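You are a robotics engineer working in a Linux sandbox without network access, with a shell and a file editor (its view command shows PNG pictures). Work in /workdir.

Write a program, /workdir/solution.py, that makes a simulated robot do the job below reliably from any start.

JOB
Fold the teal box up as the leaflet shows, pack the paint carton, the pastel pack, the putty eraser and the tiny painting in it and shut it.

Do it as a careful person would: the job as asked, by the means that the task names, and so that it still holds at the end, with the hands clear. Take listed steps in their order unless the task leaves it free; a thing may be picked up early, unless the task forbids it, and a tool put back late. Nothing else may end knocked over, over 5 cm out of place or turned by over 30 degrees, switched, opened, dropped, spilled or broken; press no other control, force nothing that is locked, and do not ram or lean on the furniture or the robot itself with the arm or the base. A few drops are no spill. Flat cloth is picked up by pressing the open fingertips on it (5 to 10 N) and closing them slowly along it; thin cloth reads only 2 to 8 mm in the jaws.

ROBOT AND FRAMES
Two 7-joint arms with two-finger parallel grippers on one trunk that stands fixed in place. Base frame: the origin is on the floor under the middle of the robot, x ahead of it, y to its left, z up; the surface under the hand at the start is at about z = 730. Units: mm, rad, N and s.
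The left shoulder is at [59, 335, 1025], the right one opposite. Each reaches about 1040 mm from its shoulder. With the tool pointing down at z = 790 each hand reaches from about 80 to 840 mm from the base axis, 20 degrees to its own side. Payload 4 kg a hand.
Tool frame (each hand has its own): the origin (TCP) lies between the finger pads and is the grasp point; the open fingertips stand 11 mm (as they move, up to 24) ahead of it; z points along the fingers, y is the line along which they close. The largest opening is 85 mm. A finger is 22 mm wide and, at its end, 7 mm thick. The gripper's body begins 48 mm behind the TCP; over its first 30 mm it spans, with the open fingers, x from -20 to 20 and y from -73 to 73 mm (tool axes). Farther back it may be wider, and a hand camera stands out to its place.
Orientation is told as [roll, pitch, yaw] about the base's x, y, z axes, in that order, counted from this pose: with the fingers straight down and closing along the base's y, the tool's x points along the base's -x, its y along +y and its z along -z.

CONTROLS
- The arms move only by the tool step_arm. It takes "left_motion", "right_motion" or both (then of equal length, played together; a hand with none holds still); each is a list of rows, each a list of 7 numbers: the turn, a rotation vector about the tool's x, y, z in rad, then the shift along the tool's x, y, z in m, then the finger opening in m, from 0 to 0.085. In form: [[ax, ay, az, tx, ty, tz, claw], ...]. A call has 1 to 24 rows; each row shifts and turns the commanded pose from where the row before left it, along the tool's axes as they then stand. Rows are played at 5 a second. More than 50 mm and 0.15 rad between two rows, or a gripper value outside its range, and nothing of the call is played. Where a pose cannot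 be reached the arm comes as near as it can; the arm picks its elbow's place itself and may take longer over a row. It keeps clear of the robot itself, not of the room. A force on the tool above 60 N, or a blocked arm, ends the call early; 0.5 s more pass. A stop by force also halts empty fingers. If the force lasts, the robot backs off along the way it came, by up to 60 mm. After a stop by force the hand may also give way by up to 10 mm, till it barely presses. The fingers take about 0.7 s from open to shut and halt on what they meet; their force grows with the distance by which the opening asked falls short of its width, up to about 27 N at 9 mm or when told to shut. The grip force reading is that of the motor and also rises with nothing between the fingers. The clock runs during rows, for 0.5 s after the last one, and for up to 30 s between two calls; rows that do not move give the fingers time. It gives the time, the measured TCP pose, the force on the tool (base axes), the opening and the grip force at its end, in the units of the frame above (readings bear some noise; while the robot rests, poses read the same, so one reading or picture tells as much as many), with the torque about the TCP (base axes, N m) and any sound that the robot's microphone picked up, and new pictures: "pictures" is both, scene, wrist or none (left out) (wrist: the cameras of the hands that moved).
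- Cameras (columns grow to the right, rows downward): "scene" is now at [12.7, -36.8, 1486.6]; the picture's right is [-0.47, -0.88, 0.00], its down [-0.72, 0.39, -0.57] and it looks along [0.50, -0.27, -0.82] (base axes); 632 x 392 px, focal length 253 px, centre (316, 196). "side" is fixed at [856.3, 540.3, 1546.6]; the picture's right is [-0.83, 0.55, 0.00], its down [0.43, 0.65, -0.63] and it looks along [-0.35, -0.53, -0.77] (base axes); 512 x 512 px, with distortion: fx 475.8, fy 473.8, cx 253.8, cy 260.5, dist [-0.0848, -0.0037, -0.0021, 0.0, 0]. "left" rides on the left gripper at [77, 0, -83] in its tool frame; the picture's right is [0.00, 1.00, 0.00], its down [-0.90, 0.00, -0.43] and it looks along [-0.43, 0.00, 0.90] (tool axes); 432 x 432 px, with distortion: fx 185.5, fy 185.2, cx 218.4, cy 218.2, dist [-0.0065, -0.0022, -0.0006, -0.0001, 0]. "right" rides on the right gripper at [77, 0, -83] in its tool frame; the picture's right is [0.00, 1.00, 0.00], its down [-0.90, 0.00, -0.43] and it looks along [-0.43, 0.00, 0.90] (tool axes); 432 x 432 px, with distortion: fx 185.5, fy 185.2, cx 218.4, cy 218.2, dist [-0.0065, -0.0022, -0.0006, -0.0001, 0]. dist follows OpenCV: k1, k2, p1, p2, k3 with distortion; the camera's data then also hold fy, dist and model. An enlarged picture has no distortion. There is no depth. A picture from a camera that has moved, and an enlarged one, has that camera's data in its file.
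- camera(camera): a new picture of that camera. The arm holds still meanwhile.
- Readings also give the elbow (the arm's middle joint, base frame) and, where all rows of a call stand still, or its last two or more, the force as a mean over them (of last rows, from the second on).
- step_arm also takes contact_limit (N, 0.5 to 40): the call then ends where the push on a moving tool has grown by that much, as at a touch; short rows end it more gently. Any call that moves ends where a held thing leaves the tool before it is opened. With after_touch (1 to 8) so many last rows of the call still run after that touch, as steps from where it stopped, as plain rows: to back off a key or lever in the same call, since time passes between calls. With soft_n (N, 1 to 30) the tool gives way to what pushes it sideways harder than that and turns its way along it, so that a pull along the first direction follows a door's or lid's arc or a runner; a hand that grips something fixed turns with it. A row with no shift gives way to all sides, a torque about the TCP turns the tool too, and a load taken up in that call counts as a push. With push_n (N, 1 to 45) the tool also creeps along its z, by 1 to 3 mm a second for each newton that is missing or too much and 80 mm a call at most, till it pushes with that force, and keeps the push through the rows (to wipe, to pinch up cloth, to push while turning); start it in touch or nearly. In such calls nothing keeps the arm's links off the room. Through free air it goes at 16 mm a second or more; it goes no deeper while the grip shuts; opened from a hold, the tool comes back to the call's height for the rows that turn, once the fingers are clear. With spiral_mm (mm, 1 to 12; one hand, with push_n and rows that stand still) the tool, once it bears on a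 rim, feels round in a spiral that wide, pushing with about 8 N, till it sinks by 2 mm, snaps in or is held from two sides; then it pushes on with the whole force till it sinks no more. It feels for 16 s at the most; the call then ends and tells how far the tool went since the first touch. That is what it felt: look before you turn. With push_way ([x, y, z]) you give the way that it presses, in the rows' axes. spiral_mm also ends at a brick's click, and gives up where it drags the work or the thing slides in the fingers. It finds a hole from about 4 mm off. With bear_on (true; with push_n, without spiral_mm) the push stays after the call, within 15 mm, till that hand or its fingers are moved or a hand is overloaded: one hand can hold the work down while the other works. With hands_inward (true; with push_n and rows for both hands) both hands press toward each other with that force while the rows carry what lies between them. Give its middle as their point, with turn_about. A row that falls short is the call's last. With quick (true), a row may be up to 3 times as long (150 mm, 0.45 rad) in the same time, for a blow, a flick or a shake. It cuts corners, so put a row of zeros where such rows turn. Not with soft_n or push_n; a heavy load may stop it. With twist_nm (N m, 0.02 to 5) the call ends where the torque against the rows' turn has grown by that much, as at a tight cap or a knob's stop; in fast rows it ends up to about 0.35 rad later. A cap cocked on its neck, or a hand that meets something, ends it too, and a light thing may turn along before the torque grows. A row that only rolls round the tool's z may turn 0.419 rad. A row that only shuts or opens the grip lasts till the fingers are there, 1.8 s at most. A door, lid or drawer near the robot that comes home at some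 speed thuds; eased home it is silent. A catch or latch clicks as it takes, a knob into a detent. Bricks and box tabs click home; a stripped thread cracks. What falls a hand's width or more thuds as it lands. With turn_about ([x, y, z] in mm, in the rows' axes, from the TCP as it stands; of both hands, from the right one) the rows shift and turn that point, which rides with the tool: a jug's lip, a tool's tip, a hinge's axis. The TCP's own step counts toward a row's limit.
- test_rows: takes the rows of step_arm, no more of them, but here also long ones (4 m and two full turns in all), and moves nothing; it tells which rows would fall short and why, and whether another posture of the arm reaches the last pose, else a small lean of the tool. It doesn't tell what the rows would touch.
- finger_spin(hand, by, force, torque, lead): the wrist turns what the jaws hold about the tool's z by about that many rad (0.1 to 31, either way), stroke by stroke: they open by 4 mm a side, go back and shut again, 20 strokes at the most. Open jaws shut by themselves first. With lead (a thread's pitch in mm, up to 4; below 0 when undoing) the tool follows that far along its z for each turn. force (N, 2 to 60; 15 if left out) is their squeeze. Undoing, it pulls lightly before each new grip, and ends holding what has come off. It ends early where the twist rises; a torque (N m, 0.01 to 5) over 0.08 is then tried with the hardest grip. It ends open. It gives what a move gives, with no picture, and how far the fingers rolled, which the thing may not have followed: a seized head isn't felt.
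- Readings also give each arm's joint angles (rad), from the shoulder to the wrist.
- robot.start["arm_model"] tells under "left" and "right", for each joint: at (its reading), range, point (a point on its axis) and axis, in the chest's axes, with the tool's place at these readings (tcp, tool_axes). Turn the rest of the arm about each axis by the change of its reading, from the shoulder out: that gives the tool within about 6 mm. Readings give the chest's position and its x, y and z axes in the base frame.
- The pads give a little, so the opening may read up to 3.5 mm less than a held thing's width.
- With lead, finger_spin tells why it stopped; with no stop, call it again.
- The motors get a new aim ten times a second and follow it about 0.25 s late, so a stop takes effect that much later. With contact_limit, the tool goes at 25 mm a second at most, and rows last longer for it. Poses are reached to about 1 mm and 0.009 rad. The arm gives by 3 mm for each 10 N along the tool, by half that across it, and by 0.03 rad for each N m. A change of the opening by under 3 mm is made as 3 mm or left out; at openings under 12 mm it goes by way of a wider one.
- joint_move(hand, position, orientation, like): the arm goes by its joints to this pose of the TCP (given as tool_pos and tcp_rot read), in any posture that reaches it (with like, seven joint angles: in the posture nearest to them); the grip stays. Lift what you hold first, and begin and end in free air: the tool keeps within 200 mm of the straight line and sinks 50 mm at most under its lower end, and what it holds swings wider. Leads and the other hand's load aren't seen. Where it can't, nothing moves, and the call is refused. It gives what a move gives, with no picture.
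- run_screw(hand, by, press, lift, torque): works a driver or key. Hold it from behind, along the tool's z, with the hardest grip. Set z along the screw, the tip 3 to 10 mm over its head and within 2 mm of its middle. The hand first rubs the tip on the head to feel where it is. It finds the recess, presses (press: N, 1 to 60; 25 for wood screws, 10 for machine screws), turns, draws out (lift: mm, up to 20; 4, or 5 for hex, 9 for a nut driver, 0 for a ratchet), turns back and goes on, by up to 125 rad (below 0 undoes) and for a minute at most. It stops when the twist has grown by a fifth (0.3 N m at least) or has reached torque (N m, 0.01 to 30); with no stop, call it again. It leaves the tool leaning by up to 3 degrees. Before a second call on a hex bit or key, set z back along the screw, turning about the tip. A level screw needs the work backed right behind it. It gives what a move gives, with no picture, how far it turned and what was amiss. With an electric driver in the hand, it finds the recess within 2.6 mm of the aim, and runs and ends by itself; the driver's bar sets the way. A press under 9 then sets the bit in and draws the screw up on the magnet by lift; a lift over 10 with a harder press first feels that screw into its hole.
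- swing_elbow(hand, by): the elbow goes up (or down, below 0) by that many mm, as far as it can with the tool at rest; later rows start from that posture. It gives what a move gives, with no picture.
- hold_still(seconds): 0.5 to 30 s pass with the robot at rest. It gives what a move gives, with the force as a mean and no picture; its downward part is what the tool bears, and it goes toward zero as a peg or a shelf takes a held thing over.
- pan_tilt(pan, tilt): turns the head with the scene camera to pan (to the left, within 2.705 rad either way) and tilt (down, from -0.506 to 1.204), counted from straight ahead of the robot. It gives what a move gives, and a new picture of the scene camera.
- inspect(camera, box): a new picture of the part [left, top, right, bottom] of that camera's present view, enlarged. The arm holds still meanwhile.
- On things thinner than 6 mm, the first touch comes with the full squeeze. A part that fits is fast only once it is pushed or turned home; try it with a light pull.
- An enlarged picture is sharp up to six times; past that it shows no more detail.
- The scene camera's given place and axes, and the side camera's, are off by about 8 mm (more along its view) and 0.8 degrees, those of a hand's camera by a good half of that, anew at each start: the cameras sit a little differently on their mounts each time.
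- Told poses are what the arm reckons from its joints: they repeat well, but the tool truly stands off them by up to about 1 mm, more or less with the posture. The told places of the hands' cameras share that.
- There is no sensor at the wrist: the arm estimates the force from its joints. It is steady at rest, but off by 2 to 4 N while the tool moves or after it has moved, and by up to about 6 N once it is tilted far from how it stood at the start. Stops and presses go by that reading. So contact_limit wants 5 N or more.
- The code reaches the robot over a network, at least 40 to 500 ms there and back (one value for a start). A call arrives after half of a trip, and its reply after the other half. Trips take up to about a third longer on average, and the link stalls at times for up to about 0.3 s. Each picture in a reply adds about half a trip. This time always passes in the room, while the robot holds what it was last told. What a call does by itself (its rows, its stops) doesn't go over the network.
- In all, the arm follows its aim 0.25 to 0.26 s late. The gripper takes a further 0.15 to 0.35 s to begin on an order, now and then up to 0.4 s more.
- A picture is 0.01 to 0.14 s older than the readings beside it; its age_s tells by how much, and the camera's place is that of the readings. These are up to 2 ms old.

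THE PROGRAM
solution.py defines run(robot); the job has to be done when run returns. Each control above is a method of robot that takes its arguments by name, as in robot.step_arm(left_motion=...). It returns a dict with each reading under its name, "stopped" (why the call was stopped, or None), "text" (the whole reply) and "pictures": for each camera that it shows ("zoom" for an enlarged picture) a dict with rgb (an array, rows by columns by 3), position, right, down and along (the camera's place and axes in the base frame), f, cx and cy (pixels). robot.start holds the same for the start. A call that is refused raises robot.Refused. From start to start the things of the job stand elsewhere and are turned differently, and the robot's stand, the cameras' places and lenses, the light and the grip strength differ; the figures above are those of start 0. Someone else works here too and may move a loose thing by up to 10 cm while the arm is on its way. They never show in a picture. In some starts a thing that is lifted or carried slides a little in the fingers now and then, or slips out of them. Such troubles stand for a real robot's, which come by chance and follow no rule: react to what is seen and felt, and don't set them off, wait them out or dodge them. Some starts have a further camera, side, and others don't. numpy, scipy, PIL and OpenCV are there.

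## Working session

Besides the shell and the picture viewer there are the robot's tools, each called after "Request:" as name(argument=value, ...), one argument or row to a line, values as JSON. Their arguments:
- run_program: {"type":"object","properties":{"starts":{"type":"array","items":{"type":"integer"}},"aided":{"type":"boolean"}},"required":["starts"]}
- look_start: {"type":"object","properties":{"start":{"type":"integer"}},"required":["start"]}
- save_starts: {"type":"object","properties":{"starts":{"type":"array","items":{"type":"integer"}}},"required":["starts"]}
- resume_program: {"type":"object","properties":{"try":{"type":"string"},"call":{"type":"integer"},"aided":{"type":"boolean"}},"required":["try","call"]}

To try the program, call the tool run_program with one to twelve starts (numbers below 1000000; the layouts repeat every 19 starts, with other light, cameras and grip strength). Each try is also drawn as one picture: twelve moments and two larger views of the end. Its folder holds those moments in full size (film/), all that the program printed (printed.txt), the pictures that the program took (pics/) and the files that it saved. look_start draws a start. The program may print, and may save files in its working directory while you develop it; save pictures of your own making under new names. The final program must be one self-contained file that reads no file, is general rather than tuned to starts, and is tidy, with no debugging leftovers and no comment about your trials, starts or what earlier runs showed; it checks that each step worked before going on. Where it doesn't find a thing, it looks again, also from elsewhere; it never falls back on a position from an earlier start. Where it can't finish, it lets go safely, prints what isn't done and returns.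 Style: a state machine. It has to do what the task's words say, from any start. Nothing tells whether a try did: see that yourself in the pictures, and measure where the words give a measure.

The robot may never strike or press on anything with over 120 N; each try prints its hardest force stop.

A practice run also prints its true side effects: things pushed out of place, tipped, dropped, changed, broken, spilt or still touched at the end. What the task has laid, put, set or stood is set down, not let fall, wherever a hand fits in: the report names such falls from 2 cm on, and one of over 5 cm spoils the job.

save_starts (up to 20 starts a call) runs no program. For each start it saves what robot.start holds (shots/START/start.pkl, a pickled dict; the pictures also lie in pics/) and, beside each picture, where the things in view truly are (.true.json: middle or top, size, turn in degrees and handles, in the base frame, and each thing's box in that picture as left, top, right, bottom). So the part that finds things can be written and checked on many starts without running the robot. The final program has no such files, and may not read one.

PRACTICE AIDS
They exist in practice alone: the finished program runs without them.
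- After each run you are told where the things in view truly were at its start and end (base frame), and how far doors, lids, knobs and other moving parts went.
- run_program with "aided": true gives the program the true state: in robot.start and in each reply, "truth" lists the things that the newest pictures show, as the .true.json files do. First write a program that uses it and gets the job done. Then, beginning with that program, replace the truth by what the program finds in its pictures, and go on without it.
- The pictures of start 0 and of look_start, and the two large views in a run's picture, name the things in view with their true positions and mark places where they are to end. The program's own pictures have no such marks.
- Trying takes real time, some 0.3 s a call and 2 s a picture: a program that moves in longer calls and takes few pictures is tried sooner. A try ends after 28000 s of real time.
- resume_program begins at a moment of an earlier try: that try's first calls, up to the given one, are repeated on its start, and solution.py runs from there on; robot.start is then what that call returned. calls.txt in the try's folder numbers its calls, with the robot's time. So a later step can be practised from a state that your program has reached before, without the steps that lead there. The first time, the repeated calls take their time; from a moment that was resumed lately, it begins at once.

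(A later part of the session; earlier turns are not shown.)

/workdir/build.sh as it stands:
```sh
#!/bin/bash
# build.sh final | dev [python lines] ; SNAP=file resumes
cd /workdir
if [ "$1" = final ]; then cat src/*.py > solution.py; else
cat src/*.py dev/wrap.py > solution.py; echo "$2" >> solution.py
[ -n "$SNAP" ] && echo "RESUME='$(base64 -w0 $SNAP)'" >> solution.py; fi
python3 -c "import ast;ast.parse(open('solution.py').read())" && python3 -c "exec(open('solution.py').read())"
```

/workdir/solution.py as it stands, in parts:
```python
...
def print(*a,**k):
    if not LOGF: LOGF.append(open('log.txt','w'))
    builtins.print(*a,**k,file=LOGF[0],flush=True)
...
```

Request:
run_program(
  starts=[176,183,184,185,186,187,188,189],
  aided=true,
)

```text
start 176: the program ran to its end; ended at 1147 s after 438 calls; force stops 0; side effects: none; picture: runs/082_start176/film.png
truly, at the start (base frame, mm): teal box middle [590.0, -10.0, 731.0], turned -4.0 degrees; paint carton middle [646.0, -318.0, 740.0], turned 36.0 degrees; teal box inside top [590.0, -9.0, 733.0], turned -4.0 degrees; pastel pack middle [550.0, -450.0, 739.0], turned 19.0 degrees; putty eraser middle [789.0, -275.0, 738.0], turned 154.0 degrees; tiny painting middle [781.0, -464.0, 738.0], turned -92.0 degrees; teal box left side middle [465.0, -2.0, 731.0], turned to 0.0 degrees (shut 90.0, open 0.0); teal box left back ear middle [471.0, 103.0, 731.0], turned to 0.0 degrees (shut 90.0, open 0.0); teal box left front ear middle [458.0, -109.0, 731.0], turned to -0.0 degrees (shut 90.0, open 0.0); teal box left lid wing middle [488.0, 206.0, 731.0], turned to 0.0 degrees (shut 90.0, open 0.0); teal box back wall middle [597.0, 95.0, 731.0], turned to -0.0 degrees (shut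 90.0, open 0.0); teal box front wall middle [583.0, -116.0, 731.0], turned to -0.0 degrees (shut 90.0, open 0.0); teal box wall top middle [581.0, -143.0, 731.0], turned to -0.0 degrees (shut 90.0, open 0.0); teal box inner wall middle [580.0, -170.0, 731.0], turned to 0.0 degrees (shut 90.0, open 0.0); teal box lid middle [603.0, 196.0, 731.0], turned to 0.0 degrees (shut 90.0, open 0.0)
truly, at the end (base frame, mm): teal box middle [543.0, 64.0, 731.0], turned -1.0 degrees; paint carton middle [486.0, 64.0, 743.0], turned -91.0 degrees; teal box inside top [543.0, 66.0, 733.0], turned -1.0 degrees; pastel pack middle [543.0, 45.0, 742.0], turned -91.0 degrees; putty eraser middle [544.0, 105.0, 741.0], turned 179.0 degrees; tiny painting middle [600.0, 63.0, 741.0], turned -91.0 degrees; teal box wall top middle [542.0, -14.0, 780.0], turned to 86.9 degrees (shut 90.0, open 0.0); teal box front wall middle [542.0, -17.0, 756.0], turned to 89.4 degrees (shut 90.0, open 0.0); teal box inner wall middle [542.0, -10.0, 756.0], turned to 92.3 degrees (shut 90.0, open 0.0); teal box lid flap middle [542.0, -6.0, 756.0], turned to 85.9 degrees (shut 90.0, open 0.0); teal box right front ear middle [614.0, -16.0, 756.0], turned to 89.6 degrees (shut 90.0, open 0.0); teal box left front ear middle [469.0, -12.0, 756.0], turned to 89.6 degrees (shut 90.0, open 0.0); teal box lid middle [544.0, 71.0, 778.0], turned to 93.8 degrees (shut 90.0, open 0.0); teal box right side middle [645.0, 62.0, 756.0], turned to 89.4 degrees (shut 90.0, open 0.0); teal box right lid wing middle [641.0, 67.0, 759.0], turned to 89.0 degrees (shut 90.0, open 0.0); teal box left side middle [442.0, 67.0, 756.0], turned to 89.4 degrees (shut 90.0, open 0.0)
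truly, parts that move: teal box left side turns from 90 (shut) to 0 (open) degrees: 0 at the start, 0 to 146.5 on the way, 89.4 at the end; teal box left back ear turns from 90 (shut) to 0 (open) degrees: 0 at the start, -27.9 to 149.9 on the way, 89.5 at the end; teal box left front ear turns from 90 (shut) to 0 (open) degrees: -0 at the start, -27.9 to 146.2 on the way, 89.6 at the end; teal box left lid wing turns from 90 (shut) to 0 (open) degrees: 0 at the start, 0 to 141.8 on the way, 87.8 at the end; teal box back wall turns from 90 (shut) to 0 (open) degrees: -0 at the start, -1.2 to 90.8 on the way, 87.5 at the end; teal box front wall turns from 90 (shut) to 0 (open) degrees: -0 at the start, -0.1 to 90.6 on the way, 89.4 at the end; teal box wall top turns from 90 (shut) to 0 (open) degrees: -0 at the start, -0 to 89.4 on the way, 86.9 at the end; teal box inner wall turns from 90 (shut) to 0 (open) degrees: 0 at the start, 0 to 124.4 on the way, 92.3 at the end
END done #438 t1146 LS=89 LBE=89 LFE=90 LWg=87 BW=88 FW=89 WT=87 IW=92 LID=94 FL=86 RWg=89 RBE=90 RS=89 RFE=90 | survey1 place2 sides5 front_ears3 front_wall3 roll1 tabs1 back_ears3 flap2 back_wall2 wing_room1 wings5 pack5 pick4 put4 shut1 | stops 0

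start 183: the program ran to its end; ended at 1246 s after 460 calls; force stops 0; side effects: none; picture: runs/082_start183/film.png
truly, at the start (base frame, mm): teal box middle [488.0, 55.0, 731.0], turned 36.0 degrees; paint carton middle [444.0, -352.0, 740.0], turned 66.0 degrees; teal box inside top [487.0, 56.0, 733.0], turned 36.0 degrees; pastel pack middle [637.0, -286.0, 739.0], turned -89.0 degrees; putty eraser middle [371.0, -162.0, 738.0], turned 95.0 degrees; tiny painting middle [467.0, -244.0, 738.0], turned -116.0 degrees; teal box right side middle [589.0, 129.0, 731.0], turned to 0.0 degrees (shut 90.0, open 0.0); teal box front wall middle [551.0, -31.0, 731.0], turned to -0.0 degrees (shut 90.0, open 0.0); teal box right front ear middle [653.0, 43.0, 731.0], turned to -0.0 degrees (shut 90.0, open 0.0); teal box back wall middle [425.0, 140.0, 731.0], turned to -0.0 degrees (shut 90.0, open 0.0); teal box right back ear middle [526.0, 214.0, 731.0], turned to 0.0 degrees (shut 90.0, open 0.0); teal box wall top middle [567.0, -53.0, 731.0], turned to -0.0 degrees (shut 90.0, open 0.0); teal box inner wall middle [583.0, -74.0, 731.0], turned to -0.0 degrees (shut 90.0, open 0.0); teal box left side middle [387.0, -20.0, 731.0], turned to 0.0 degrees (shut 90.0, open 0.0); teal box left front ear middle [451.0, -106.0, 731.0], turned to -0.0 degrees (shut 90.0, open 0.0); box leaflet middle [826.0, 63.0, 863.0], turned -103.0 degrees
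truly, at the end (base frame, mm): teal box middle [454.0, 122.0, 731.0], turned 0.0 degrees; paint carton middle [398.0, 122.0, 743.0], turned 89.0 degrees; teal box inside top [454.0, 124.0, 733.0], turned 0.0 degrees; pastel pack middle [455.0, 100.0, 742.0], turned -90.0 degrees; putty eraser middle [454.0, 165.0, 741.0], turned 1.0 degrees; tiny painting middle [511.0, 122.0, 741.0], turned -89.0 degrees; teal box wall top middle [454.0, 44.0, 780.0], turned to 86.8 degrees (shut 90.0, open 0.0); teal box front wall middle [454.0, 41.0, 756.0], turned to 89.4 degrees (shut 90.0, open 0.0); teal box inner wall middle [454.0, 48.0, 756.0], turned to 92.4 degrees (shut 90.0, open 0.0); teal box lid flap middle [454.0, 52.0, 757.0], turned to 86.0 degrees (shut 90.0, open 0.0); teal box right front ear middle [527.0, 44.0, 756.0], turned to 89.6 degrees (shut 90.0, open 0.0); teal box left front ear middle [382.0, 44.0, 756.0], turned to 89.6 degrees (shut 90.0, open 0.0); teal box lid middle [454.0, 129.0, 778.0], turned to 93.7 degrees (shut 90.0, open 0.0); teal box right side middle [556.0, 122.0, 756.0], turned to 89.4 degrees (shut 90.0, open 0.0); teal box right lid wing middle [552.0, 127.0, 759.0], turned to 88.8 degrees (shut 90.0, open 0.0); teal box left side middle [353.0, 122.0, 756.0], turned to 89.4 degrees (shut 90.0, open 0.0)
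truly, parts that move: teal box right side turns from 90 (shut) to 0 (open) degrees: 0 at the start, -0.2 to 141.6 on the way, 89.4 at the end; teal box front wall turns from 90 (shut) to 0 (open) degrees: -0 at the start, -0.1 to 90.7 on the way, 89.4 at the end; teal box right front ear turns from 90 (shut) to 0 (open) degrees: -0 at the start, -14.7 to 144.4 on the way, 89.6 at the end; teal box back wall turns from 90 (shut) to 0 (open) degrees: -0 at the start, -1.2 to 90.8 on the way, 87.4 at the end; teal box right back ear turns from 90 (shut) to 0 (open) degrees: 0 at the start, -14.7 to 146.4 on the way, 89.4 at the end; teal box wall top turns from 90 (shut) to 0 (open) degrees: -0 at the start, -0 to 89.9 on the way, 86.8 at the end; teal box inner wall turns from 90 (shut) to 0 (open) degrees: -0 at the start, -0 to 124.4 on the way, 92.4 at the end; teal box left side turns from 90 (shut) to 0 (open) degrees: 0 at the start, -0.2 to 146.7 on the way, 89.4 at the end
END done #460 t1245 RS=89 FW=89 RFE=90 BW=87 RBE=89 WT=87 IW=92 LS=89 LFE=90 RWg=89 FL=86 LID=94 LWg=87 LBE=89 | survey1 place3 sides6 front_ears3 front_wall3 roll1 tabs1 back_ears3 flap2 back_wall2 wing_room1 wings5 pack5 pick4 put4 shut1 | stops 0

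start 184: the program ran to its end; ended at 1168 s after 440 calls; force stops 0; side effects: none; picture: runs/082_start184/film.png
truly, at the start (base frame, mm): teal box middle [458.0, -63.0, 731.0], turned -29.0 degrees; paint carton middle [364.0, -449.0, 740.0], turned 101.0 degrees; teal box inside top [459.0, -62.0, 733.0], turned -29.0 degrees; pastel pack middle [460.0, -322.0, 739.0], turned 39.0 degrees; putty eraser middle [719.0, -386.0, 738.0], turned -30.0 degrees; tiny painting middle [569.0, -321.0, 738.0], turned 41.0 degrees; teal box left side middle [348.0, -3.0, 731.0], turned to 0.0 degrees (shut 90.0, open 0.0); teal box left front ear middle [296.0, -97.0, 731.0], turned to -0.0 degrees (shut 90.0, open 0.0); teal box left back ear middle [398.0, 89.0, 731.0], turned to 0.0 degrees (shut 90.0, open 0.0); teal box front wall middle [407.0, -156.0, 731.0], turned to -0.0 degrees (shut 90.0, open 0.0); teal box back wall middle [509.0, 30.0, 731.0], turned to -0.0 degrees (shut 90.0, open 0.0); teal box wall top middle [394.0, -180.0, 731.0], turned to -0.0 degrees (shut 90.0, open 0.0); teal box inner wall middle [381.0, -204.0, 731.0], turned to -0.0 degrees (shut 90.0, open 0.0); teal box right side middle [568.0, -123.0, 731.0], turned to 0.0 degrees (shut 90.0, open 0.0); teal box left lid wing middle [457.0, 176.0, 731.0], turned to 0.0 degrees (shut 90.0, open 0.0); teal box lid middle [557.0, 118.0, 731.0], turned to 0.0 degrees (shut 90.0, open 0.0)
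truly, at the end (base frame, mm): teal box middle [463.0, 146.0, 731.0], turned -1.0 degrees; paint carton middle [406.0, 145.0, 743.0], turned -93.0 degrees; teal box inside top [463.0, 147.0, 733.0], turned -1.0 degrees; pastel pack middle [462.0, 125.0, 742.0], turned -91.0 degrees; putty eraser middle [464.0, 187.0, 741.0], turned -1.0 degrees; tiny painting middle [519.0, 146.0, 741.0], turned 89.0 degrees; teal box wall top middle [461.0, 67.0, 780.0], turned to 85.5 degrees (shut 90.0, open 0.0); teal box front wall middle [461.0, 64.0, 756.0], turned to 89.4 degrees (shut 90.0, open 0.0); teal box inner wall middle [461.0, 71.0, 756.0], turned to 93.8 degrees (shut 90.0, open 0.0); teal box lid flap middle [461.0, 75.0, 755.0], turned to 85.1 degrees (shut 90.0, open 0.0); teal box right front ear middle [533.0, 66.0, 756.0], turned to 89.6 degrees (shut 90.0, open 0.0); teal box left front ear middle [388.0, 69.0, 756.0], turned to 89.6 degrees (shut 90.0, open 0.0); teal box lid middle [463.0, 153.0, 777.0], turned to 94.4 degrees (shut 90.0, open 0.0); teal box right side middle [564.0, 144.0, 756.0], turned to 89.5 degrees (shut 90.0, open 0.0); teal box right lid wing middle [560.0, 148.0, 758.0], turned to 89.7 degrees (shut 90.0, open 0.0); teal box left side middle [361.0, 148.0, 756.0], turned to 89.5 degrees (shut 90.0, open 0.0)
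truly, parts that move: teal box left side turns from 90 (shut) to 0 (open) degrees: 0 at the start, 0 to 146.6 on the way, 89.5 at the end; teal box left front ear turns from 90 (shut) to 0 (open) degrees: -0 at the start, -27.9 to 144.5 on the way, 89.6 at the end; teal box left back ear turns from 90 (shut) to 0 (open) degrees: 0 at the start, -27.9 to 147.6 on the way, 89.5 at the end; teal box front wall turns from 90 (shut) to 0 (open) degrees: -0 at the start, -0.1 to 90.6 on the way, 89.4 at the end; teal box back wall turns from 90 (shut) to 0 (open) degrees: -0 at the start, -1.2 to 90.5 on the way, 87.5 at the end; teal box wall top turns from 90 (shut) to 0 (open) degrees: -0 at the start, -0 to 89.8 on the way, 85.5 at the end; teal box inner wall turns from 90 (shut) to 0 (open) degrees: -0 at the start, -0 to 123.9 on the way, 93.8 at the end; teal box right side turns from 90 (shut) to 0 (open) degrees: 0 at the start, 0 to 142.2 on the way, 89.5 at the end
END done #440 t1168 LS=89 LFE=90 LBE=89 FW=89 BW=88 WT=86 IW=94 RS=90 LWg=88 LID=94 RFE=90 FL=85 RBE=90 RWg=90 | survey1 place2 sides5 front_ears3 front_wall3 roll1 tabs1 back_ears3 flap2 back_wall2 wing_room1 wings5 pack5 pick4 put4 shut1 | stops 0

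start 185: the program ran to its end; ended at 1303 s after 454 calls; force stops 0; side effects: none; picture: runs/082_start185/film.png
truly, at the start (base frame, mm): teal box middle [454.0, 86.0, 731.0], turned -21.0 degrees; paint carton middle [468.0, -303.0, 740.0], turned -108.0 degrees; teal box inside top [455.0, 87.0, 733.0], turned -21.0 degrees; pastel pack middle [509.0, -165.0, 739.0], turned 20.0 degrees; putty eraser middle [665.0, -168.0, 738.0], turned 1.0 degrees; tiny painting middle [615.0, -251.0, 738.0], turned -157.0 degrees; teal box back wall middle [492.0, 184.0, 731.0], turned to -0.0 degrees (shut 90.0, open 0.0); teal box left side middle [337.0, 131.0, 731.0], turned to 0.0 degrees (shut 90.0, open 0.0); teal box front wall middle [416.0, -13.0, 731.0], turned to -0.0 degrees (shut 90.0, open 0.0); teal box left back ear middle [375.0, 229.0, 731.0], turned to 0.0 degrees (shut 90.0, open 0.0); teal box right side middle [572.0, 41.0, 731.0], turned to 0.0 degrees (shut 90.0, open 0.0); teal box wall top middle [407.0, -39.0, 731.0], turned to -0.0 degrees (shut 90.0, open 0.0); teal box right back ear middle [609.0, 139.0, 731.0], turned to 0.0 degrees (shut 90.0, open 0.0); teal box inner wall middle [397.0, -64.0, 731.0], turned to -0.0 degrees (shut 90.0, open 0.0); teal box left front ear middle [299.0, 30.0, 731.0], turned to -0.0 degrees (shut 90.0, open 0.0); teal box right front ear middle [533.0, -59.0, 731.0], turned to -0.0 degrees (shut 90.0, open 0.0)
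truly, at the end (base frame, mm): teal box middle [460.0, 136.0, 731.0], turned -1.0 degrees; paint carton middle [405.0, 137.0, 743.0], turned -91.0 degrees; teal box inside top [460.0, 138.0, 733.0], turned -1.0 degrees; pastel pack middle [462.0, 115.0, 742.0], turned -91.0 degrees; putty eraser middle [463.0, 182.0, 741.0], turned -1.0 degrees; tiny painting middle [518.0, 134.0, 741.0], turned -91.0 degrees; teal box wall top middle [459.0, 57.0, 780.0], turned to 87.6 degrees (shut 90.0, open 0.0); teal box front wall middle [459.0, 54.0, 756.0], turned to 89.4 degrees (shut 90.0, open 0.0); teal box inner wall middle [459.0, 61.0, 756.0], turned to 91.5 degrees (shut 90.0, open 0.0); teal box lid flap middle [459.0, 66.0, 758.0], turned to 86.4 degrees (shut 90.0, open 0.0); teal box right front ear middle [531.0, 56.0, 756.0], turned to 89.6 degrees (shut 90.0, open 0.0); teal box left front ear middle [386.0, 59.0, 756.0], turned to 89.6 degrees (shut 90.0, open 0.0); teal box lid middle [460.0, 143.0, 779.0], turned to 93.2 degrees (shut 90.0, open 0.0); teal box right lid wing middle [557.0, 138.0, 760.0], turned to 91.7 degrees (shut 90.0, open 0.0); teal box right side middle [562.0, 134.0, 756.0], turned to 89.3 degrees (shut 90.0, open 0.0); teal box left lid wing middle [363.0, 142.0, 760.0], turned to 88.4 degrees (shut 90.0, open 0.0)
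truly, parts that move: teal box back wall turns from 90 (shut) to 0 (open) degrees: -0 at the start, -1.1 to 90.5 on the way, 87.4 at the end; teal box left side turns from 90 (shut) to 0 (open) degrees: 0 at the start, 0 to 146.6 on the way, 89.1 at the end; teal box front wall turns from 90 (shut) to 0 (open) degrees: -0 at the start, -0.2 to 90.6 on the way, 89.4 at the end; teal box left back ear turns from 90 (shut) to 0 (open) degrees: 0 at the start, -27.9 to 146.7 on the way, 89.4 at the end; teal box right side turns from 90 (shut) to 0 (open) degrees: 0 at the start, 0 to 142.4 on the way, 89.3 at the end; teal box wall top turns from 90 (shut) to 0 (open) degrees: -0 at the start, -0 to 89.8 on the way, 87.6 at the end; teal box right back ear turns from 90 (shut) to 0 (open) degrees: 0 at the start, -17.6 to 147.2 on the way, 89.4 at the end; teal box inner wall turns from 90 (shut) to 0 (open) degrees: -0 at the start, -0 to 123.9 on the way, 91.5 at the end
END done #454 t1303 BW=87 LS=89 FW=89 LBE=89 RS=89 WT=88 RBE=89 IW=92 LFE=90 RFE=90 FL=86 LWg=89 LID=93 RWg=92 | survey1 place2 sides5 front_ears3 front_wall3 roll1 tabs1 back_ears3 flap2 back_wall2 wing_room1 wings6 pack5 pick4 put4 shut1 | stops 0

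start 186: the program ran to its end; ended at 1184 s after 443 calls; force stops 0; side effects: none; picture: runs/082_start186/film.png
truly, at the start (base frame, mm): teal box middle [435.0, 47.0, 731.0], turned 9.0 degrees; paint carton middle [352.0, -212.0, 740.0], turned 90.0 degrees; teal box inside top [435.0, 48.0, 733.0], turned 9.0 degrees; pastel pack middle [474.0, -259.0, 739.0], turned 171.0 degrees; putty eraser middle [600.0, -325.0, 738.0], turned 82.0 degrees; tiny painting middle [644.0, -217.0, 738.0], turned 165.0 degrees; teal box left side middle [311.0, 28.0, 731.0], turned to 0.0 degrees (shut 90.0, open 0.0); teal box back wall middle [419.0, 151.0, 731.0], turned to -0.0 degrees (shut 90.0, open 0.0); teal box left back ear middle [295.0, 132.0, 731.0], turned to 0.0 degrees (shut 90.0, open 0.0); teal box front wall middle [451.0, -58.0, 731.0], turned to -0.0 degrees (shut 90.0, open 0.0); teal box left front ear middle [327.0, -79.0, 731.0], turned to -0.0 degrees (shut 90.0, open 0.0); teal box wall top middle [455.0, -85.0, 731.0], turned to -0.0 degrees (shut 90.0, open 0.0); teal box inner wall middle [459.0, -112.0, 731.0], turned to -0.0 degrees (shut 90.0, open 0.0); teal box right side middle [559.0, 66.0, 731.0], turned to 0.0 degrees (shut 90.0, open 0.0); teal box lid middle [404.0, 250.0, 731.0], turned to -0.0 degrees (shut 90.0, open 0.0); teal box right back ear middle [543.0, 169.0, 731.0], turned to 0.0 degrees (shut 90.0, open 0.0)
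truly, at the end (base frame, mm): teal box middle [448.0, 142.0, 731.0], turned -1.0 degrees; paint carton middle [391.0, 141.0, 743.0], turned 88.0 degrees; teal box inside top [448.0, 144.0, 733.0], turned -1.0 degrees; pastel pack middle [447.0, 120.0, 742.0], turned 89.0 degrees; putty eraser middle [447.0, 183.0, 741.0], turned -1.0 degrees; tiny painting middle [505.0, 141.0, 741.0], turned -91.0 degrees; teal box wall top middle [446.0, 63.0, 780.0], turned to 87.1 degrees (shut 90.0, open 0.0); teal box front wall middle [446.0, 60.0, 756.0], turned to 89.4 degrees (shut 90.0, open 0.0); teal box inner wall middle [446.0, 67.0, 756.0], turned to 92.1 degrees (shut 90.0, open 0.0); teal box lid flap middle [446.0, 72.0, 755.0], turned to 85.6 degrees (shut 90.0, open 0.0); teal box right front ear middle [519.0, 62.0, 756.0], turned to 89.6 degrees (shut 90.0, open 0.0); teal box left front ear middle [374.0, 65.0, 756.0], turned to 89.6 degrees (shut 90.0, open 0.0); teal box lid middle [448.0, 149.0, 777.0], turned to 94.2 degrees (shut 90.0, open 0.0); teal box right side middle [549.0, 140.0, 756.0], turned to 89.5 degrees (shut 90.0, open 0.0); teal box right lid wing middle [543.0, 144.0, 759.0], turned to 95.2 degrees (shut 90.0, open 0.0); teal box left side middle [346.0, 144.0, 756.0], turned to 89.5 degrees (shut 90.0, open 0.0)
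truly, parts that move: teal box left side turns from 90 (shut) to 0 (open) degrees: 0 at the start, 0 to 148.6 on the way, 89.5 at the end; teal box back wall turns from 90 (shut) to 0 (open) degrees: -0 at the start, -1.3 to 90.7 on the way, 87.6 at the end; teal box left back ear turns from 90 (shut) to 0 (open) degrees: 0 at the start, -36.2 to 147.1 on the way, 89.7 at the end; teal box front wall turns from 90 (shut) to 0 (open) degrees: -0 at the start, -0.1 to 90.6 on the way, 89.4 at the end; teal box left front ear turns from 90 (shut) to 0 (open) degrees: -0 at the start, -36.2 to 145.3 on the way, 89.6 at the end; teal box wall top turns from 90 (shut) to 0 (open) degrees: -0 at the start, -0 to 89.7 on the way, 87.1 at the end; teal box inner wall turns from 90 (shut) to 0 (open) degrees: -0 at the start, -0 to 124.8 on the way, 92.1 at the end; teal box right side turns from 90 (shut) to 0 (open) degrees: 0 at the start, 0 to 141.5 on the way, 89.5 at the end
END done #443 t1184 LS=89 BW=88 LBE=89 FW=89 LFE=90 WT=87 IW=92 RS=90 LID=94 RBE=90 FL=86 RWg=95 LWg=87 RFE=90 | survey1 place2 sides5 front_ears3 front_wall3 roll1 tabs1 back_ears3 flap2 back_wall2 wing_room1 wings5 pack5 pick4 put4 shut1 | stops 0

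start 187: the program ran to its end; ended at 1085 s after 439 calls; force stops 0; side effects: none; picture: runs/082_start187/film.png
truly, at the start (base frame, mm): teal box middle [504.0, 48.0, 731.0], turned -15.0 degrees; paint carton middle [467.0, -209.0, 740.0], turned 176.0 degrees; teal box inside top [505.0, 49.0, 733.0], turned -15.0 degrees; pastel pack middle [721.0, -344.0, 739.0], turned 77.0 degrees; putty eraser middle [501.0, -344.0, 738.0], turned 78.0 degrees; tiny painting middle [408.0, -281.0, 738.0], turned 149.0 degrees; teal box front wall middle [476.0, -54.0, 731.0], turned to -0.0 degrees (shut 90.0, open 0.0); teal box right side middle [626.0, 14.0, 731.0], turned to 0.0 degrees (shut 90.0, open 0.0); teal box right front ear middle [597.0, -89.0, 731.0], turned to -0.0 degrees (shut 90.0, open 0.0); teal box wall top middle [469.0, -81.0, 731.0], turned to -0.0 degrees (shut 90.0, open 0.0); teal box inner wall middle [462.0, -106.0, 731.0], turned to -0.0 degrees (shut 90.0, open 0.0); teal box back wall middle [533.0, 150.0, 731.0], turned to -0.0 degrees (shut 90.0, open 0.0); teal box right back ear middle [653.0, 116.0, 731.0], turned to 0.0 degrees (shut 90.0, open 0.0); teal box left side middle [383.0, 81.0, 731.0], turned to 0.0 degrees (shut 90.0, open 0.0); teal box left front ear middle [355.0, -22.0, 731.0], turned to -0.0 degrees (shut 90.0, open 0.0); box leaflet middle [830.0, 62.0, 863.0], turned -87.0 degrees
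truly, at the end (base frame, mm): teal box middle [462.0, 140.0, 731.0], turned -1.0 degrees; paint carton middle [407.0, 143.0, 743.0], turned 87.0 degrees; teal box inside top [462.0, 142.0, 733.0], turned -1.0 degrees; pastel pack middle [463.0, 121.0, 742.0], turned 88.0 degrees; putty eraser middle [466.0, 181.0, 741.0], turned -1.0 degrees; tiny painting middle [519.0, 142.0, 741.0], turned -91.0 degrees; teal box wall top middle [460.0, 62.0, 780.0], turned to 87.0 degrees (shut 90.0, open 0.0); teal box front wall middle [460.0, 58.0, 756.0], turned to 89.4 degrees (shut 90.0, open 0.0); teal box inner wall middle [460.0, 65.0, 756.0], turned to 92.4 degrees (shut 90.0, open 0.0); teal box lid flap middle [460.0, 70.0, 759.0], turned to 86.5 degrees (shut 90.0, open 0.0); teal box right front ear middle [532.0, 60.0, 756.0], turned to 89.6 degrees (shut 90.0, open 0.0); teal box left front ear middle [387.0, 64.0, 756.0], turned to 89.6 degrees (shut 90.0, open 0.0); teal box lid middle [462.0, 147.0, 779.0], turned to 93.0 degrees (shut 90.0, open 0.0); teal box right lid wing middle [559.0, 142.0, 761.0], turned to 87.7 degrees (shut 90.0, open 0.0); teal box right side middle [563.0, 138.0, 756.0], turned to 89.3 degrees (shut 90.0, open 0.0); teal box left lid wing middle [364.0, 147.0, 761.0], turned to 88.2 degrees (shut 90.0, open 0.0)
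truly, parts that move: teal box front wall turns from 90 (shut) to 0 (open) degrees: -0 at the start, -0.1 to 90.6 on the way, 89.4 at the end; teal box right side turns from 90 (shut) to 0 (open) degrees: 0 at the start, 0 to 140.9 on the way, 89.3 at the end; teal box right front ear turns from 90 (shut) to 0 (open) degrees: -0 at the start, -13.2 to 145.3 on the way, 89.6 at the end; teal box wall top turns from 90 (shut) to 0 (open) degrees: -0 at the start, -0 to 90.2 on the way, 87 at the end; teal box inner wall turns from 90 (shut) to 0 (open) degrees: -0 at the start, -0 to 123.3 on the way, 92.4 at the end; teal box back wall turns from 90 (shut) to 0 (open) degrees: -0 at the start, -1.2 to 90.5 on the way, 87.4 at the end; teal box right back ear turns from 90 (shut) to 0 (open) degrees: 0 at the start, -13.2 to 147.9 on the way, 89.4 at the end; teal box left side turns from 90 (shut) to 0 (open) degrees: 0 at the start, 0 to 147 on the way, 89.1 at the end
END done #439 t1085 FW=89 RS=89 RFE=90 WT=87 IW=92 BW=87 RBE=89 LS=89 LFE=90 FL=86 LWg=88 LID=93 LBE=89 RWg=88 | survey1 place2 sides5 front_ears3 front_wall3 roll1 tabs1 back_ears3 flap2 back_wall2 wing_room1 wings5 pack5 pick4 put4 shut1 | stops 0

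start 188: the program ran to its end; ended at 1097 s after 453 calls; force stops 0; side effects: none; picture: runs/082_start188/film.png
truly, at the start (base frame, mm): teal box middle [572.0, 69.0, 731.0], turned 16.0 degrees; paint carton middle [435.0, -315.0, 740.0], turned -103.0 degrees; teal box inside top [571.0, 70.0, 733.0], turned 16.0 degrees; pastel pack middle [645.0, -364.0, 739.0], turned -84.0 degrees; putty eraser middle [569.0, -225.0, 738.0], turned 46.0 degrees; tiny painting middle [663.0, -177.0, 738.0], turned -21.0 degrees; teal box back wall middle [543.0, 170.0, 731.0], turned to -0.0 degrees (shut 90.0, open 0.0); teal box left side middle [451.0, 35.0, 731.0], turned to 0.0 degrees (shut 90.0, open 0.0); teal box front wall middle [600.0, -33.0, 731.0], turned to -0.0 degrees (shut 90.0, open 0.0); teal box left back ear middle [422.0, 136.0, 731.0], turned to 0.0 degrees (shut 90.0, open 0.0); teal box wall top middle [608.0, -60.0, 731.0], turned to -0.0 degrees (shut 90.0, open 0.0); teal box right side middle [693.0, 102.0, 731.0], turned to 0.0 degrees (shut 90.0, open 0.0); teal box left front ear middle [480.0, -69.0, 731.0], turned to -0.0 degrees (shut 90.0, open 0.0); teal box right back ear middle [664.0, 204.0, 731.0], turned to 0.0 degrees (shut 90.0, open 0.0); teal box inner wall middle [615.0, -86.0, 731.0], turned to 0.0 degrees (shut 90.0, open 0.0); teal box lid middle [516.0, 267.0, 731.0], turned to 0.0 degrees (shut 90.0, open 0.0)
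truly, at the end (base frame, mm): teal box middle [462.0, 118.0, 731.0], turned -1.0 degrees; paint carton middle [407.0, 118.0, 743.0], turned -91.0 degrees; teal box inside top [462.0, 119.0, 733.0], turned -1.0 degrees; pastel pack middle [464.0, 97.0, 742.0], turned -91.0 degrees; putty eraser middle [467.0, 160.0, 741.0], turned -1.0 degrees; tiny painting middle [522.0, 117.0, 741.0], turned 88.0 degrees; teal box wall top middle [461.0, 39.0, 780.0], turned to 86.5 degrees (shut 90.0, open 0.0); teal box front wall middle [461.0, 36.0, 756.0], turned to 89.4 degrees (shut 90.0, open 0.0); teal box inner wall middle [461.0, 43.0, 756.0], turned to 92.6 degrees (shut 90.0, open 0.0); teal box lid flap middle [461.0, 47.0, 759.0], turned to 86.8 degrees (shut 90.0, open 0.0); teal box right front ear middle [534.0, 38.0, 756.0], turned to 89.6 degrees (shut 90.0, open 0.0); teal box left front ear middle [389.0, 40.0, 756.0], turned to 89.6 degrees (shut 90.0, open 0.0); teal box lid middle [462.0, 125.0, 779.0], turned to 92.9 degrees (shut 90.0, open 0.0); teal box right lid wing middle [560.0, 120.0, 761.0], turned to 88.4 degrees (shut 90.0, open 0.0); teal box right side middle [564.0, 116.0, 756.0], turned to 89.2 degrees (shut 90.0, open 0.0); teal box left lid wing middle [365.0, 123.0, 761.0], turned to 89.3 degrees (shut 90.0, open 0.0)
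truly, parts that move: teal box back wall turns from 90 (shut) to 0 (open) degrees: -0 at the start, -1.3 to 90.7 on the way, 87.4 at the end; teal box left side turns from 90 (shut) to 0 (open) degrees: 0 at the start, 0 to 146.6 on the way, 89.1 at the end; teal box front wall turns from 90 (shut) to 0 (open) degrees: -0 at the start, -0.1 to 90.6 on the way, 89.4 at the end; teal box left back ear turns from 90 (shut) to 0 (open) degrees: 0 at the start, -27.9 to 147.2 on the way, 89.4 at the end; teal box wall top turns from 90 (shut) to 0 (open) degrees: -0 at the start, -0 to 90 on the way, 86.5 at the end; teal box right side turns from 90 (shut) to 0 (open) degrees: 0 at the start, 0 to 141.6 on the way, 89.2 at the end; teal box left front ear turns from 90 (shut) to 0 (open) degrees: -0 at the start, -27.9 to 144.6 on the way, 89.6 at the end; teal box right back ear turns from 90 (shut) to 0 (open) degrees: 0 at the start, -14.8 to 147.2 on the way, 89.4 at the end
END done #453 t1097 BW=87 LS=89 FW=89 LBE=89 WT=86 RS=89 LFE=90 RBE=89 IW=93 LID=93 FL=87 LWg=90 RWg=88 RFE=90 | survey1 place2 sides6 front_ears3 front_wall3 roll1 tabs1 back_ears3 flap2 back_wall2 wing_room1 wings5 pack5 pick4 put4 shut1 | stops 0

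start 189: the program ran to its end; ended at 1132 s after 443 calls; force stops 0; side effects: none; picture: runs/082_start189/film.png
truly, at the start (base frame, mm): teal box middle [467.0, -17.0, 731.0], turned -8.0 degrees; paint carton middle [482.0, -296.0, 740.0], turned 117.0 degrees; teal box inside top [467.0, -15.0, 733.0], turned -8.0 degrees; pastel pack middle [591.0, -361.0, 739.0], turned -8.0 degrees; putty eraser middle [701.0, -410.0, 738.0], turned 116.0 degrees; tiny painting middle [700.0, -262.0, 738.0], turned 34.0 degrees; teal box left side middle [343.0, 1.0, 731.0], turned to 0.0 degrees (shut 90.0, open 0.0); teal box left front ear middle [327.0, -105.0, 731.0], turned to -0.0 degrees (shut 90.0, open 0.0); teal box front wall middle [452.0, -122.0, 731.0], turned to -0.0 degrees (shut 90.0, open 0.0); teal box left back ear middle [358.0, 105.0, 731.0], turned to 0.0 degrees (shut 90.0, open 0.0); teal box wall top middle [448.0, -149.0, 731.0], turned to -0.0 degrees (shut 90.0, open 0.0); teal box back wall middle [482.0, 88.0, 731.0], turned to -0.0 degrees (shut 90.0, open 0.0); teal box inner wall middle [444.0, -175.0, 731.0], turned to -0.0 degrees (shut 90.0, open 0.0); teal box right side middle [591.0, -35.0, 731.0], turned to 0.0 degrees (shut 90.0, open 0.0); teal box left lid wing middle [383.0, 207.0, 731.0], turned to 0.0 degrees (shut 90.0, open 0.0); teal box right front ear middle [576.0, -142.0, 731.0], turned to -0.0 degrees (shut 90.0, open 0.0)
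truly, at the end (base frame, mm): teal box middle [447.0, 163.0, 731.0], turned 0.0 degrees; paint carton middle [390.0, 162.0, 743.0], turned 89.0 degrees; teal box inside top [447.0, 164.0, 733.0], turned 0.0 degrees; pastel pack middle [447.0, 142.0, 742.0], turned -90.0 degrees; putty eraser middle [450.0, 205.0, 741.0], turned 0.0 degrees; tiny painting middle [503.0, 162.0, 741.0], turned 90.0 degrees; teal box wall top middle [447.0, 84.0, 780.0], turned to 85.7 degrees (shut 90.0, open 0.0); teal box front wall middle [447.0, 81.0, 756.0], turned to 89.4 degrees (shut 90.0, open 0.0); teal box inner wall middle [447.0, 88.0, 756.0], turned to 93.8 degrees (shut 90.0, open 0.0); teal box lid flap middle [447.0, 92.0, 757.0], turned to 85.7 degrees (shut 90.0, open 0.0); teal box right front ear middle [519.0, 84.0, 756.0], turned to 89.6 degrees (shut 90.0, open 0.0); teal box left front ear middle [374.0, 85.0, 756.0], turned to 89.6 degrees (shut 90.0, open 0.0); teal box lid middle [447.0, 170.0, 778.0], turned to 93.5 degrees (shut 90.0, open 0.0); teal box right side middle [549.0, 162.0, 756.0], turned to 89.4 degrees (shut 90.0, open 0.0); teal box right lid wing middle [545.0, 166.0, 760.0], turned to 88.2 degrees (shut 90.0, open 0.0); teal box left side middle [345.0, 163.0, 756.0], turned to 89.4 degrees (shut 90.0, open 0.0)
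truly, parts that move: teal box left side turns from 90 (shut) to 0 (open) degrees: 0 at the start, 0 to 146.6 on the way, 89.4 at the end; teal box left front ear turns from 90 (shut) to 0 (open) degrees: -0 at the start, -27.9 to 146.2 on the way, 89.6 at the end; teal box front wall turns from 90 (shut) to 0 (open) degrees: -0 at the start, -0.2 to 90.6 on the way, 89.4 at the end; teal box left back ear turns from 90 (shut) to 0 (open) degrees: 0 at the start, -27.9 to 146.6 on the way, 89.4 at the end; teal box wall top turns from 90 (shut) to 0 (open) degrees: -0 at the start, -0 to 89.9 on the way, 85.7 at the end; teal box back wall turns from 90 (shut) to 0 (open) degrees: -0 at the start, -1.2 to 90.5 on the way, 87.4 at the end; teal box inner wall turns from 90 (shut) to 0 (open) degrees: -0 at the start, -0 to 125.3 on the way, 93.8 at the end; teal box right side turns from 90 (shut) to 0 (open) degrees: 0 at the start, 0 to 142.3 on the way, 89.4 at the end
END done #443 t1132 LS=89 LFE=90 FW=89 LBE=89 WT=86 BW=87 IW=94 RS=89 LWg=89 RFE=90 FL=86 LID=94 RWg=88 RBE=89 | survey1 place2 sides5 front_ears3 front_wall3 roll1 tabs1 back_ears3 flap2 back_wall2 wing_room1 wings5 pack5 pick4 put4 shut1 | stops 0
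```

```bash
cd /workdir; rm -rf src_082; cp -r src src_082; ./build.sh final; cp solution.py final_082.py; grep -n -i -E 'truth|print\(|open\(|pickle|debug|TODO' solution.py; python3 -c "
print([19*(50+7*i)+l for i,l in enumerate([11,2,6,4,5,1,0,3,7,12,15,17])])"
```

```text
1923:        print(f"Stopped because {reason}. Not done: {', '.join(job.undone())}.")
[961, 1085, 1222, 1353, 1487, 1616, 1748, 1884, 2021, 2159, 2295, 2430]
```

Request:
run_program(
  starts=[961,1085,1222,1353,1487,1616,1748,1884,2021,2159,2295,2430],
)

```text
start 961: the program ran to its end; ended at 1201 s after 465 calls; force stops 0; side effects: none; picture: runs/083_start961/film.png
truly, at the start (base frame, mm): teal box middle [397.0, 15.0, 731.0], turned -2.0 degrees; paint carton middle [353.0, -354.0, 740.0], turned -177.0 degrees; teal box inside top [397.0, 17.0, 733.0], turned -2.0 degrees; pastel pack middle [300.0, -237.0, 739.0], turned 62.0 degrees; putty eraser middle [406.0, -223.0, 738.0], turned -170.0 degrees; tiny painting middle [624.0, -404.0, 738.0], turned 60.0 degrees; teal box front wall middle [393.0, -91.0, 731.0], turned to -0.0 degrees (shut 90.0, open 0.0); teal box wall top middle [392.0, -118.0, 731.0], turned to -0.0 degrees (shut 90.0, open 0.0); teal box left side middle [271.0, 20.0, 731.0], turned to 0.0 degrees (shut 90.0, open 0.0); teal box left front ear middle [268.0, -88.0, 731.0], turned to -0.0 degrees (shut 90.0, open 0.0); teal box inner wall middle [391.0, -145.0, 731.0], turned to -0.0 degrees (shut 90.0, open 0.0); teal box back wall middle [401.0, 121.0, 731.0], turned to -0.0 degrees (shut 90.0, open 0.0); teal box right side middle [523.0, 10.0, 731.0], turned to 0.0 degrees (shut 90.0, open 0.0); teal box right front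 ear middle [518.0, -97.0, 731.0], turned to -0.0 degrees (shut 90.0, open 0.0); teal box left back ear middle [276.0, 125.0, 731.0], turned to 0.0 degrees (shut 90.0, open 0.0); teal box right back ear middle [526.0, 115.0, 731.0], turned to 0.0 degrees (shut 90.0, open 0.0)
truly, at the end (base frame, mm): teal box middle [352.0, 11.0, 731.0], turned -12.0 degrees; paint carton middle [296.0, 22.0, 743.0], turned 77.0 degrees; teal box inside top [352.0, 12.0, 733.0], turned -12.0 degrees; pastel pack middle [348.0, -7.0, 742.0], turned 77.0 degrees; putty eraser middle [360.0, 51.0, 741.0], turned 168.0 degrees; tiny painting middle [408.0, 0.0, 741.0], turned 77.0 degrees; teal box lid flap middle [388.0, 177.0, 926.0], turned to 37.4 degrees (shut 90.0, open 0.0); teal box right lid wing middle [478.0, 116.0, 847.0], turned to 76.7 degrees (shut 90.0, open 0.0); teal box lid middle [383.0, 152.0, 837.0], turned to 19.9 degrees (shut 90.0, open 0.0); teal box left lid wing middle [284.0, 158.0, 847.0], turned to 89.1 degrees (shut 90.0, open 0.0); teal box right side middle [452.0, -11.0, 756.0], turned to 89.0 degrees (shut 90.0, open 0.0); teal box right back ear middle [442.0, 72.0, 756.0], turned to 88.9 degrees (shut 90.0, open 0.0); teal box wall top middle [336.0, -66.0, 780.0], turned to 85.9 degrees (shut 90.0, open 0.0); teal box right front ear middle [407.0, -81.0, 756.0], turned to 89.6 degrees (shut 90.0, open 0.0); teal box back wall middle [373.0, 107.0, 749.0], turned to 46.6 degrees (shut 90.0, open 0.0); teal box inner wall middle [336.0, -62.0, 756.0], turned to 93.2 degrees (shut 90.0, open 0.0)
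truly, parts that move: teal box front wall turns from 90 (shut) to 0 (open) degrees: -0 at the start, -0.1 to 90.6 on the way, 89.4 at the end; teal box wall top turns from 90 (shut) to 0 (open) degrees: -0 at the start, -0 to 89.8 on the way, 85.9 at the end; teal box left side turns from 90 (shut) to 0 (open) degrees: 0 at the start, 0 to 146.5 on the way, 90.9 at the end; teal box left front ear turns from 90 (shut) to 0 (open) degrees: -0 at the start, -27.9 to 147.4 on the way, 89.6 at the end; teal box inner wall turns from 90 (shut) to 0 (open) degrees: -0 at the start, -0 to 124.9 on the way, 93.2 at the end; teal box back wall turns from 90 (shut) to 0 (open) degrees: -0 at the start, -1 to 91.6 on the way, 46.6 at the end; teal box right side turns from 90 (shut) to 0 (open) degrees: 0 at the start, 0 to 142.4 on the way, 89 at the end; teal box right front ear turns from 90 (shut) to 0 (open) degrees: -0 at the start, -17.7 to 144.7 on the way, 89.6 at the end
Stopped because the box cannot be made out. Not done: shutting the box.

start 1085: the program ran to its end; ended at 1100 s after 438 calls; force stops 0; side effects: none; picture: runs/083_start1085/film.png
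truly, at the start (base frame, mm): teal box middle [421.0, -7.0, 731.0], turned 25.0 degrees; paint carton middle [366.0, -389.0, 740.0], turned 125.0 degrees; teal box inside top [420.0, -5.0, 733.0], turned 25.0 degrees; pastel pack middle [494.0, -445.0, 739.0], turned 76.0 degrees; putty eraser middle [522.0, -294.0, 738.0], turned -139.0 degrees; tiny painting middle [671.0, -291.0, 738.0], turned -116.0 degrees; teal box left side middle [308.0, -61.0, 731.0], turned to 0.0 degrees (shut 90.0, open 0.0); teal box front wall middle [466.0, -102.0, 731.0], turned to -0.0 degrees (shut 90.0, open 0.0); teal box back wall middle [376.0, 89.0, 731.0], turned to -0.0 degrees (shut 90.0, open 0.0); teal box left front ear middle [354.0, -158.0, 731.0], turned to -0.0 degrees (shut 90.0, open 0.0); teal box left back ear middle [263.0, 34.0, 731.0], turned to 0.0 degrees (shut 90.0, open 0.0); teal box wall top middle [478.0, -127.0, 731.0], turned to -0.0 degrees (shut 90.0, open 0.0); teal box inner wall middle [490.0, -151.0, 731.0], turned to -0.0 degrees (shut 90.0, open 0.0); teal box right side middle [535.0, 47.0, 731.0], turned to 0.0 degrees (shut 90.0, open 0.0); teal box right front ear middle [581.0, -50.0, 731.0], turned to -0.0 degrees (shut 90.0, open 0.0); teal box right back ear middle [489.0, 142.0, 731.0], turned to 0.0 degrees (shut 90.0, open 0.0)
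truly, at the end (base frame, mm): teal box middle [405.0, 171.0, 731.0], turned -2.0 degrees; paint carton middle [346.0, 173.0, 743.0], turned 88.0 degrees; teal box inside top [405.0, 173.0, 733.0], turned -2.0 degrees; pastel pack middle [402.0, 150.0, 742.0], turned 88.0 degrees; putty eraser middle [406.0, 215.0, 741.0], turned 179.0 degrees; tiny painting middle [464.0, 171.0, 741.0], turned -91.0 degrees; teal box wall top middle [402.0, 93.0, 780.0], turned to 87.4 degrees (shut 90.0, open 0.0); teal box front wall middle [402.0, 89.0, 756.0], turned to 89.4 degrees (shut 90.0, open 0.0); teal box inner wall middle [403.0, 97.0, 756.0], turned to 91.7 degrees (shut 90.0, open 0.0); teal box lid flap middle [403.0, 101.0, 758.0], turned to 86.2 degrees (shut 90.0, open 0.0); teal box right front ear middle [475.0, 91.0, 756.0], turned to 89.6 degrees (shut 90.0, open 0.0); teal box left front ear middle [330.0, 95.0, 756.0], turned to 89.6 degrees (shut 90.0, open 0.0); teal box lid middle [405.0, 178.0, 778.0], turned to 93.4 degrees (shut 90.0, open 0.0); teal box right side middle [507.0, 168.0, 756.0], turned to 89.3 degrees (shut 90.0, open 0.0); teal box right lid wing middle [503.0, 172.0, 760.0], turned to 87.7 degrees (shut 90.0, open 0.0); teal box left lid wing middle [307.0, 179.0, 760.0], turned to 87.7 degrees (shut 90.0, open 0.0)
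truly, parts that move: teal box left side turns from 90 (shut) to 0 (open) degrees: 0 at the start, -0.1 to 146.5 on the way, 89.4 at the end; teal box front wall turns from 90 (shut) to 0 (open) degrees: -0 at the start, -0.1 to 90.6 on the way, 89.4 at the end; teal box back wall turns from 90 (shut) to 0 (open) degrees: -0 at the start, -1.5 to 90.5 on the way, 87.4 at the end; teal box left front ear turns from 90 (shut) to 0 (open) degrees: -0 at the start, -27.9 to 147.9 on the way, 89.6 at the end; teal box left back ear turns from 90 (shut) to 0 (open) degrees: 0 at the start, -27.9 to 148.2 on the way, 89.4 at the end; teal box wall top turns from 90 (shut) to 0 (open) degrees: -0 at the start, -0 to 90.3 on the way, 87.4 at the end; teal box inner wall turns from 90 (shut) to 0 (open) degrees: -0 at the start, -0 to 123.6 on the way, 91.7 at the end; teal box right side turns from 90 (shut) to 0 (open) degrees: 0 at the start, -0.1 to 143.1 on the way, 89.3 at the end

start 1222: the program ran to its end; ended at 1084 s after 436 calls; force stops 0; side effects: none; picture: runs/083_start1222/film.png
truly, at the start (base frame, mm): teal box middle [396.0, 131.0, 731.0], turned -35.0 degrees; paint carton middle [427.0, -140.0, 740.0], turned -109.0 degrees; teal box inside top [397.0, 132.0, 733.0], turned -35.0 degrees; pastel pack middle [340.0, -249.0, 739.0], turned 49.0 degrees; putty eraser middle [524.0, -224.0, 738.0], turned 142.0 degrees; tiny painting middle [444.0, -316.0, 738.0], turned -167.0 degrees; teal box front wall middle [335.0, 45.0, 731.0], turned to -0.0 degrees (shut 90.0, open 0.0); teal box wall top middle [319.0, 22.0, 731.0], turned to -0.0 degrees (shut 90.0, open 0.0); teal box inner wall middle [304.0, 0.0, 731.0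], turned to 0.0 degrees (shut 90.0, open 0.0); teal box right front ear middle [437.0, -29.0, 731.0], turned to -0.0 degrees (shut 90.0, open 0.0); teal box right side middle [499.0, 59.0, 731.0], turned to 0.0 degrees (shut 90.0, open 0.0); teal box left front ear middle [232.0, 116.0, 731.0], turned to -0.0 degrees (shut 90.0, open 0.0); teal box left side middle [293.0, 203.0, 731.0], turned to 0.0 degrees (shut 90.0, open 0.0); teal box back wall middle [457.0, 218.0, 731.0], turned to -0.0 degrees (shut 90.0, open 0.0); teal box right back ear middle [559.0, 145.0, 731.0], turned to 0.0 degrees (shut 90.0, open 0.0); box leaflet middle [714.0, -2.0, 863.0], turned -99.0 degrees
truly, at the end (base frame, mm): teal box middle [409.0, 132.0, 731.0], turned -12.0 degrees; paint carton middle [355.0, 144.0, 743.0], turned -102.0 degrees; teal box inside top [409.0, 134.0, 733.0], turned -12.0 degrees; pastel pack middle [407.0, 113.0, 742.0], turned 78.0 degrees; putty eraser middle [419.0, 173.0, 741.0], turned 168.0 degrees; tiny painting middle [466.0, 121.0, 741.0], turned -102.0 degrees; teal box wall top middle [392.0, 55.0, 780.0], turned to 85.4 degrees (shut 90.0, open 0.0); teal box right front ear middle [463.0, 40.0, 756.0], turned to 89.6 degrees (shut 90.0, open 0.0); teal box front wall middle [391.0, 52.0, 756.0], turned to 89.4 degrees (shut 90.0, open 0.0); teal box inner wall middle [393.0, 59.0, 756.0], turned to 93.7 degrees (shut 90.0, open 0.0); teal box lid flap middle [394.0, 64.0, 757.0], turned to 85.9 degrees (shut 90.0, open 0.0); teal box left front ear middle [321.0, 71.0, 756.0], turned to 89.6 degrees (shut 90.0, open 0.0); teal box lid middle [410.0, 139.0, 778.0], turned to 93.8 degrees (shut 90.0, open 0.0); teal box right side middle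 [508.0, 111.0, 756.0], turned to 89.4 degrees (shut 90.0, open 0.0); teal box right lid wing middle [505.0, 116.0, 759.0], turned to 87.8 degrees (shut 90.0, open 0.0); box leaflet middle [714.0, -2.0, 863.0], turned -99.0 degrees
truly, parts that move: teal box front wall turns from 90 (shut) to 0 (open) degrees: -0 at the start, -0.1 to 90.6 on the way, 89.4 at the end; teal box wall top turns from 90 (shut) to 0 (open) degrees: -0 at the start, -0 to 89.5 on the way, 85.4 at the end; teal box inner wall turns from 90 (shut) to 0 (open) degrees: 0 at the start, 0 to 125 on the way, 93.7 at the end; teal box right front ear turns from 90 (shut) to 0 (open) degrees: -0 at the start, -14.1 to 144.4 on the way, 89.6 at the end; teal box right side turns from 90 (shut) to 0 (open) degrees: 0 at the start, 0 to 141.3 on the way, 89.4 at the end; teal box left front ear turns from 90 (shut) to 0 (open) degrees: -0 at the start, -38.5 to 147.3 on the way, 89.6 at the end; teal box left side turns from 90 (shut) to 0 (open) degrees: 0 at the start, 0 to 149.1 on the way, 89.4 at the end; teal box back wall turns from 90 (shut) to 0 (open) degrees: -0 at the start, -1 to 90.7 on the way, 87.4 at the end

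start 1353: the program ran to its end; ended at 1275 s after 457 calls; force stops 0; side effects: none; picture: runs/083_start1353/film.png
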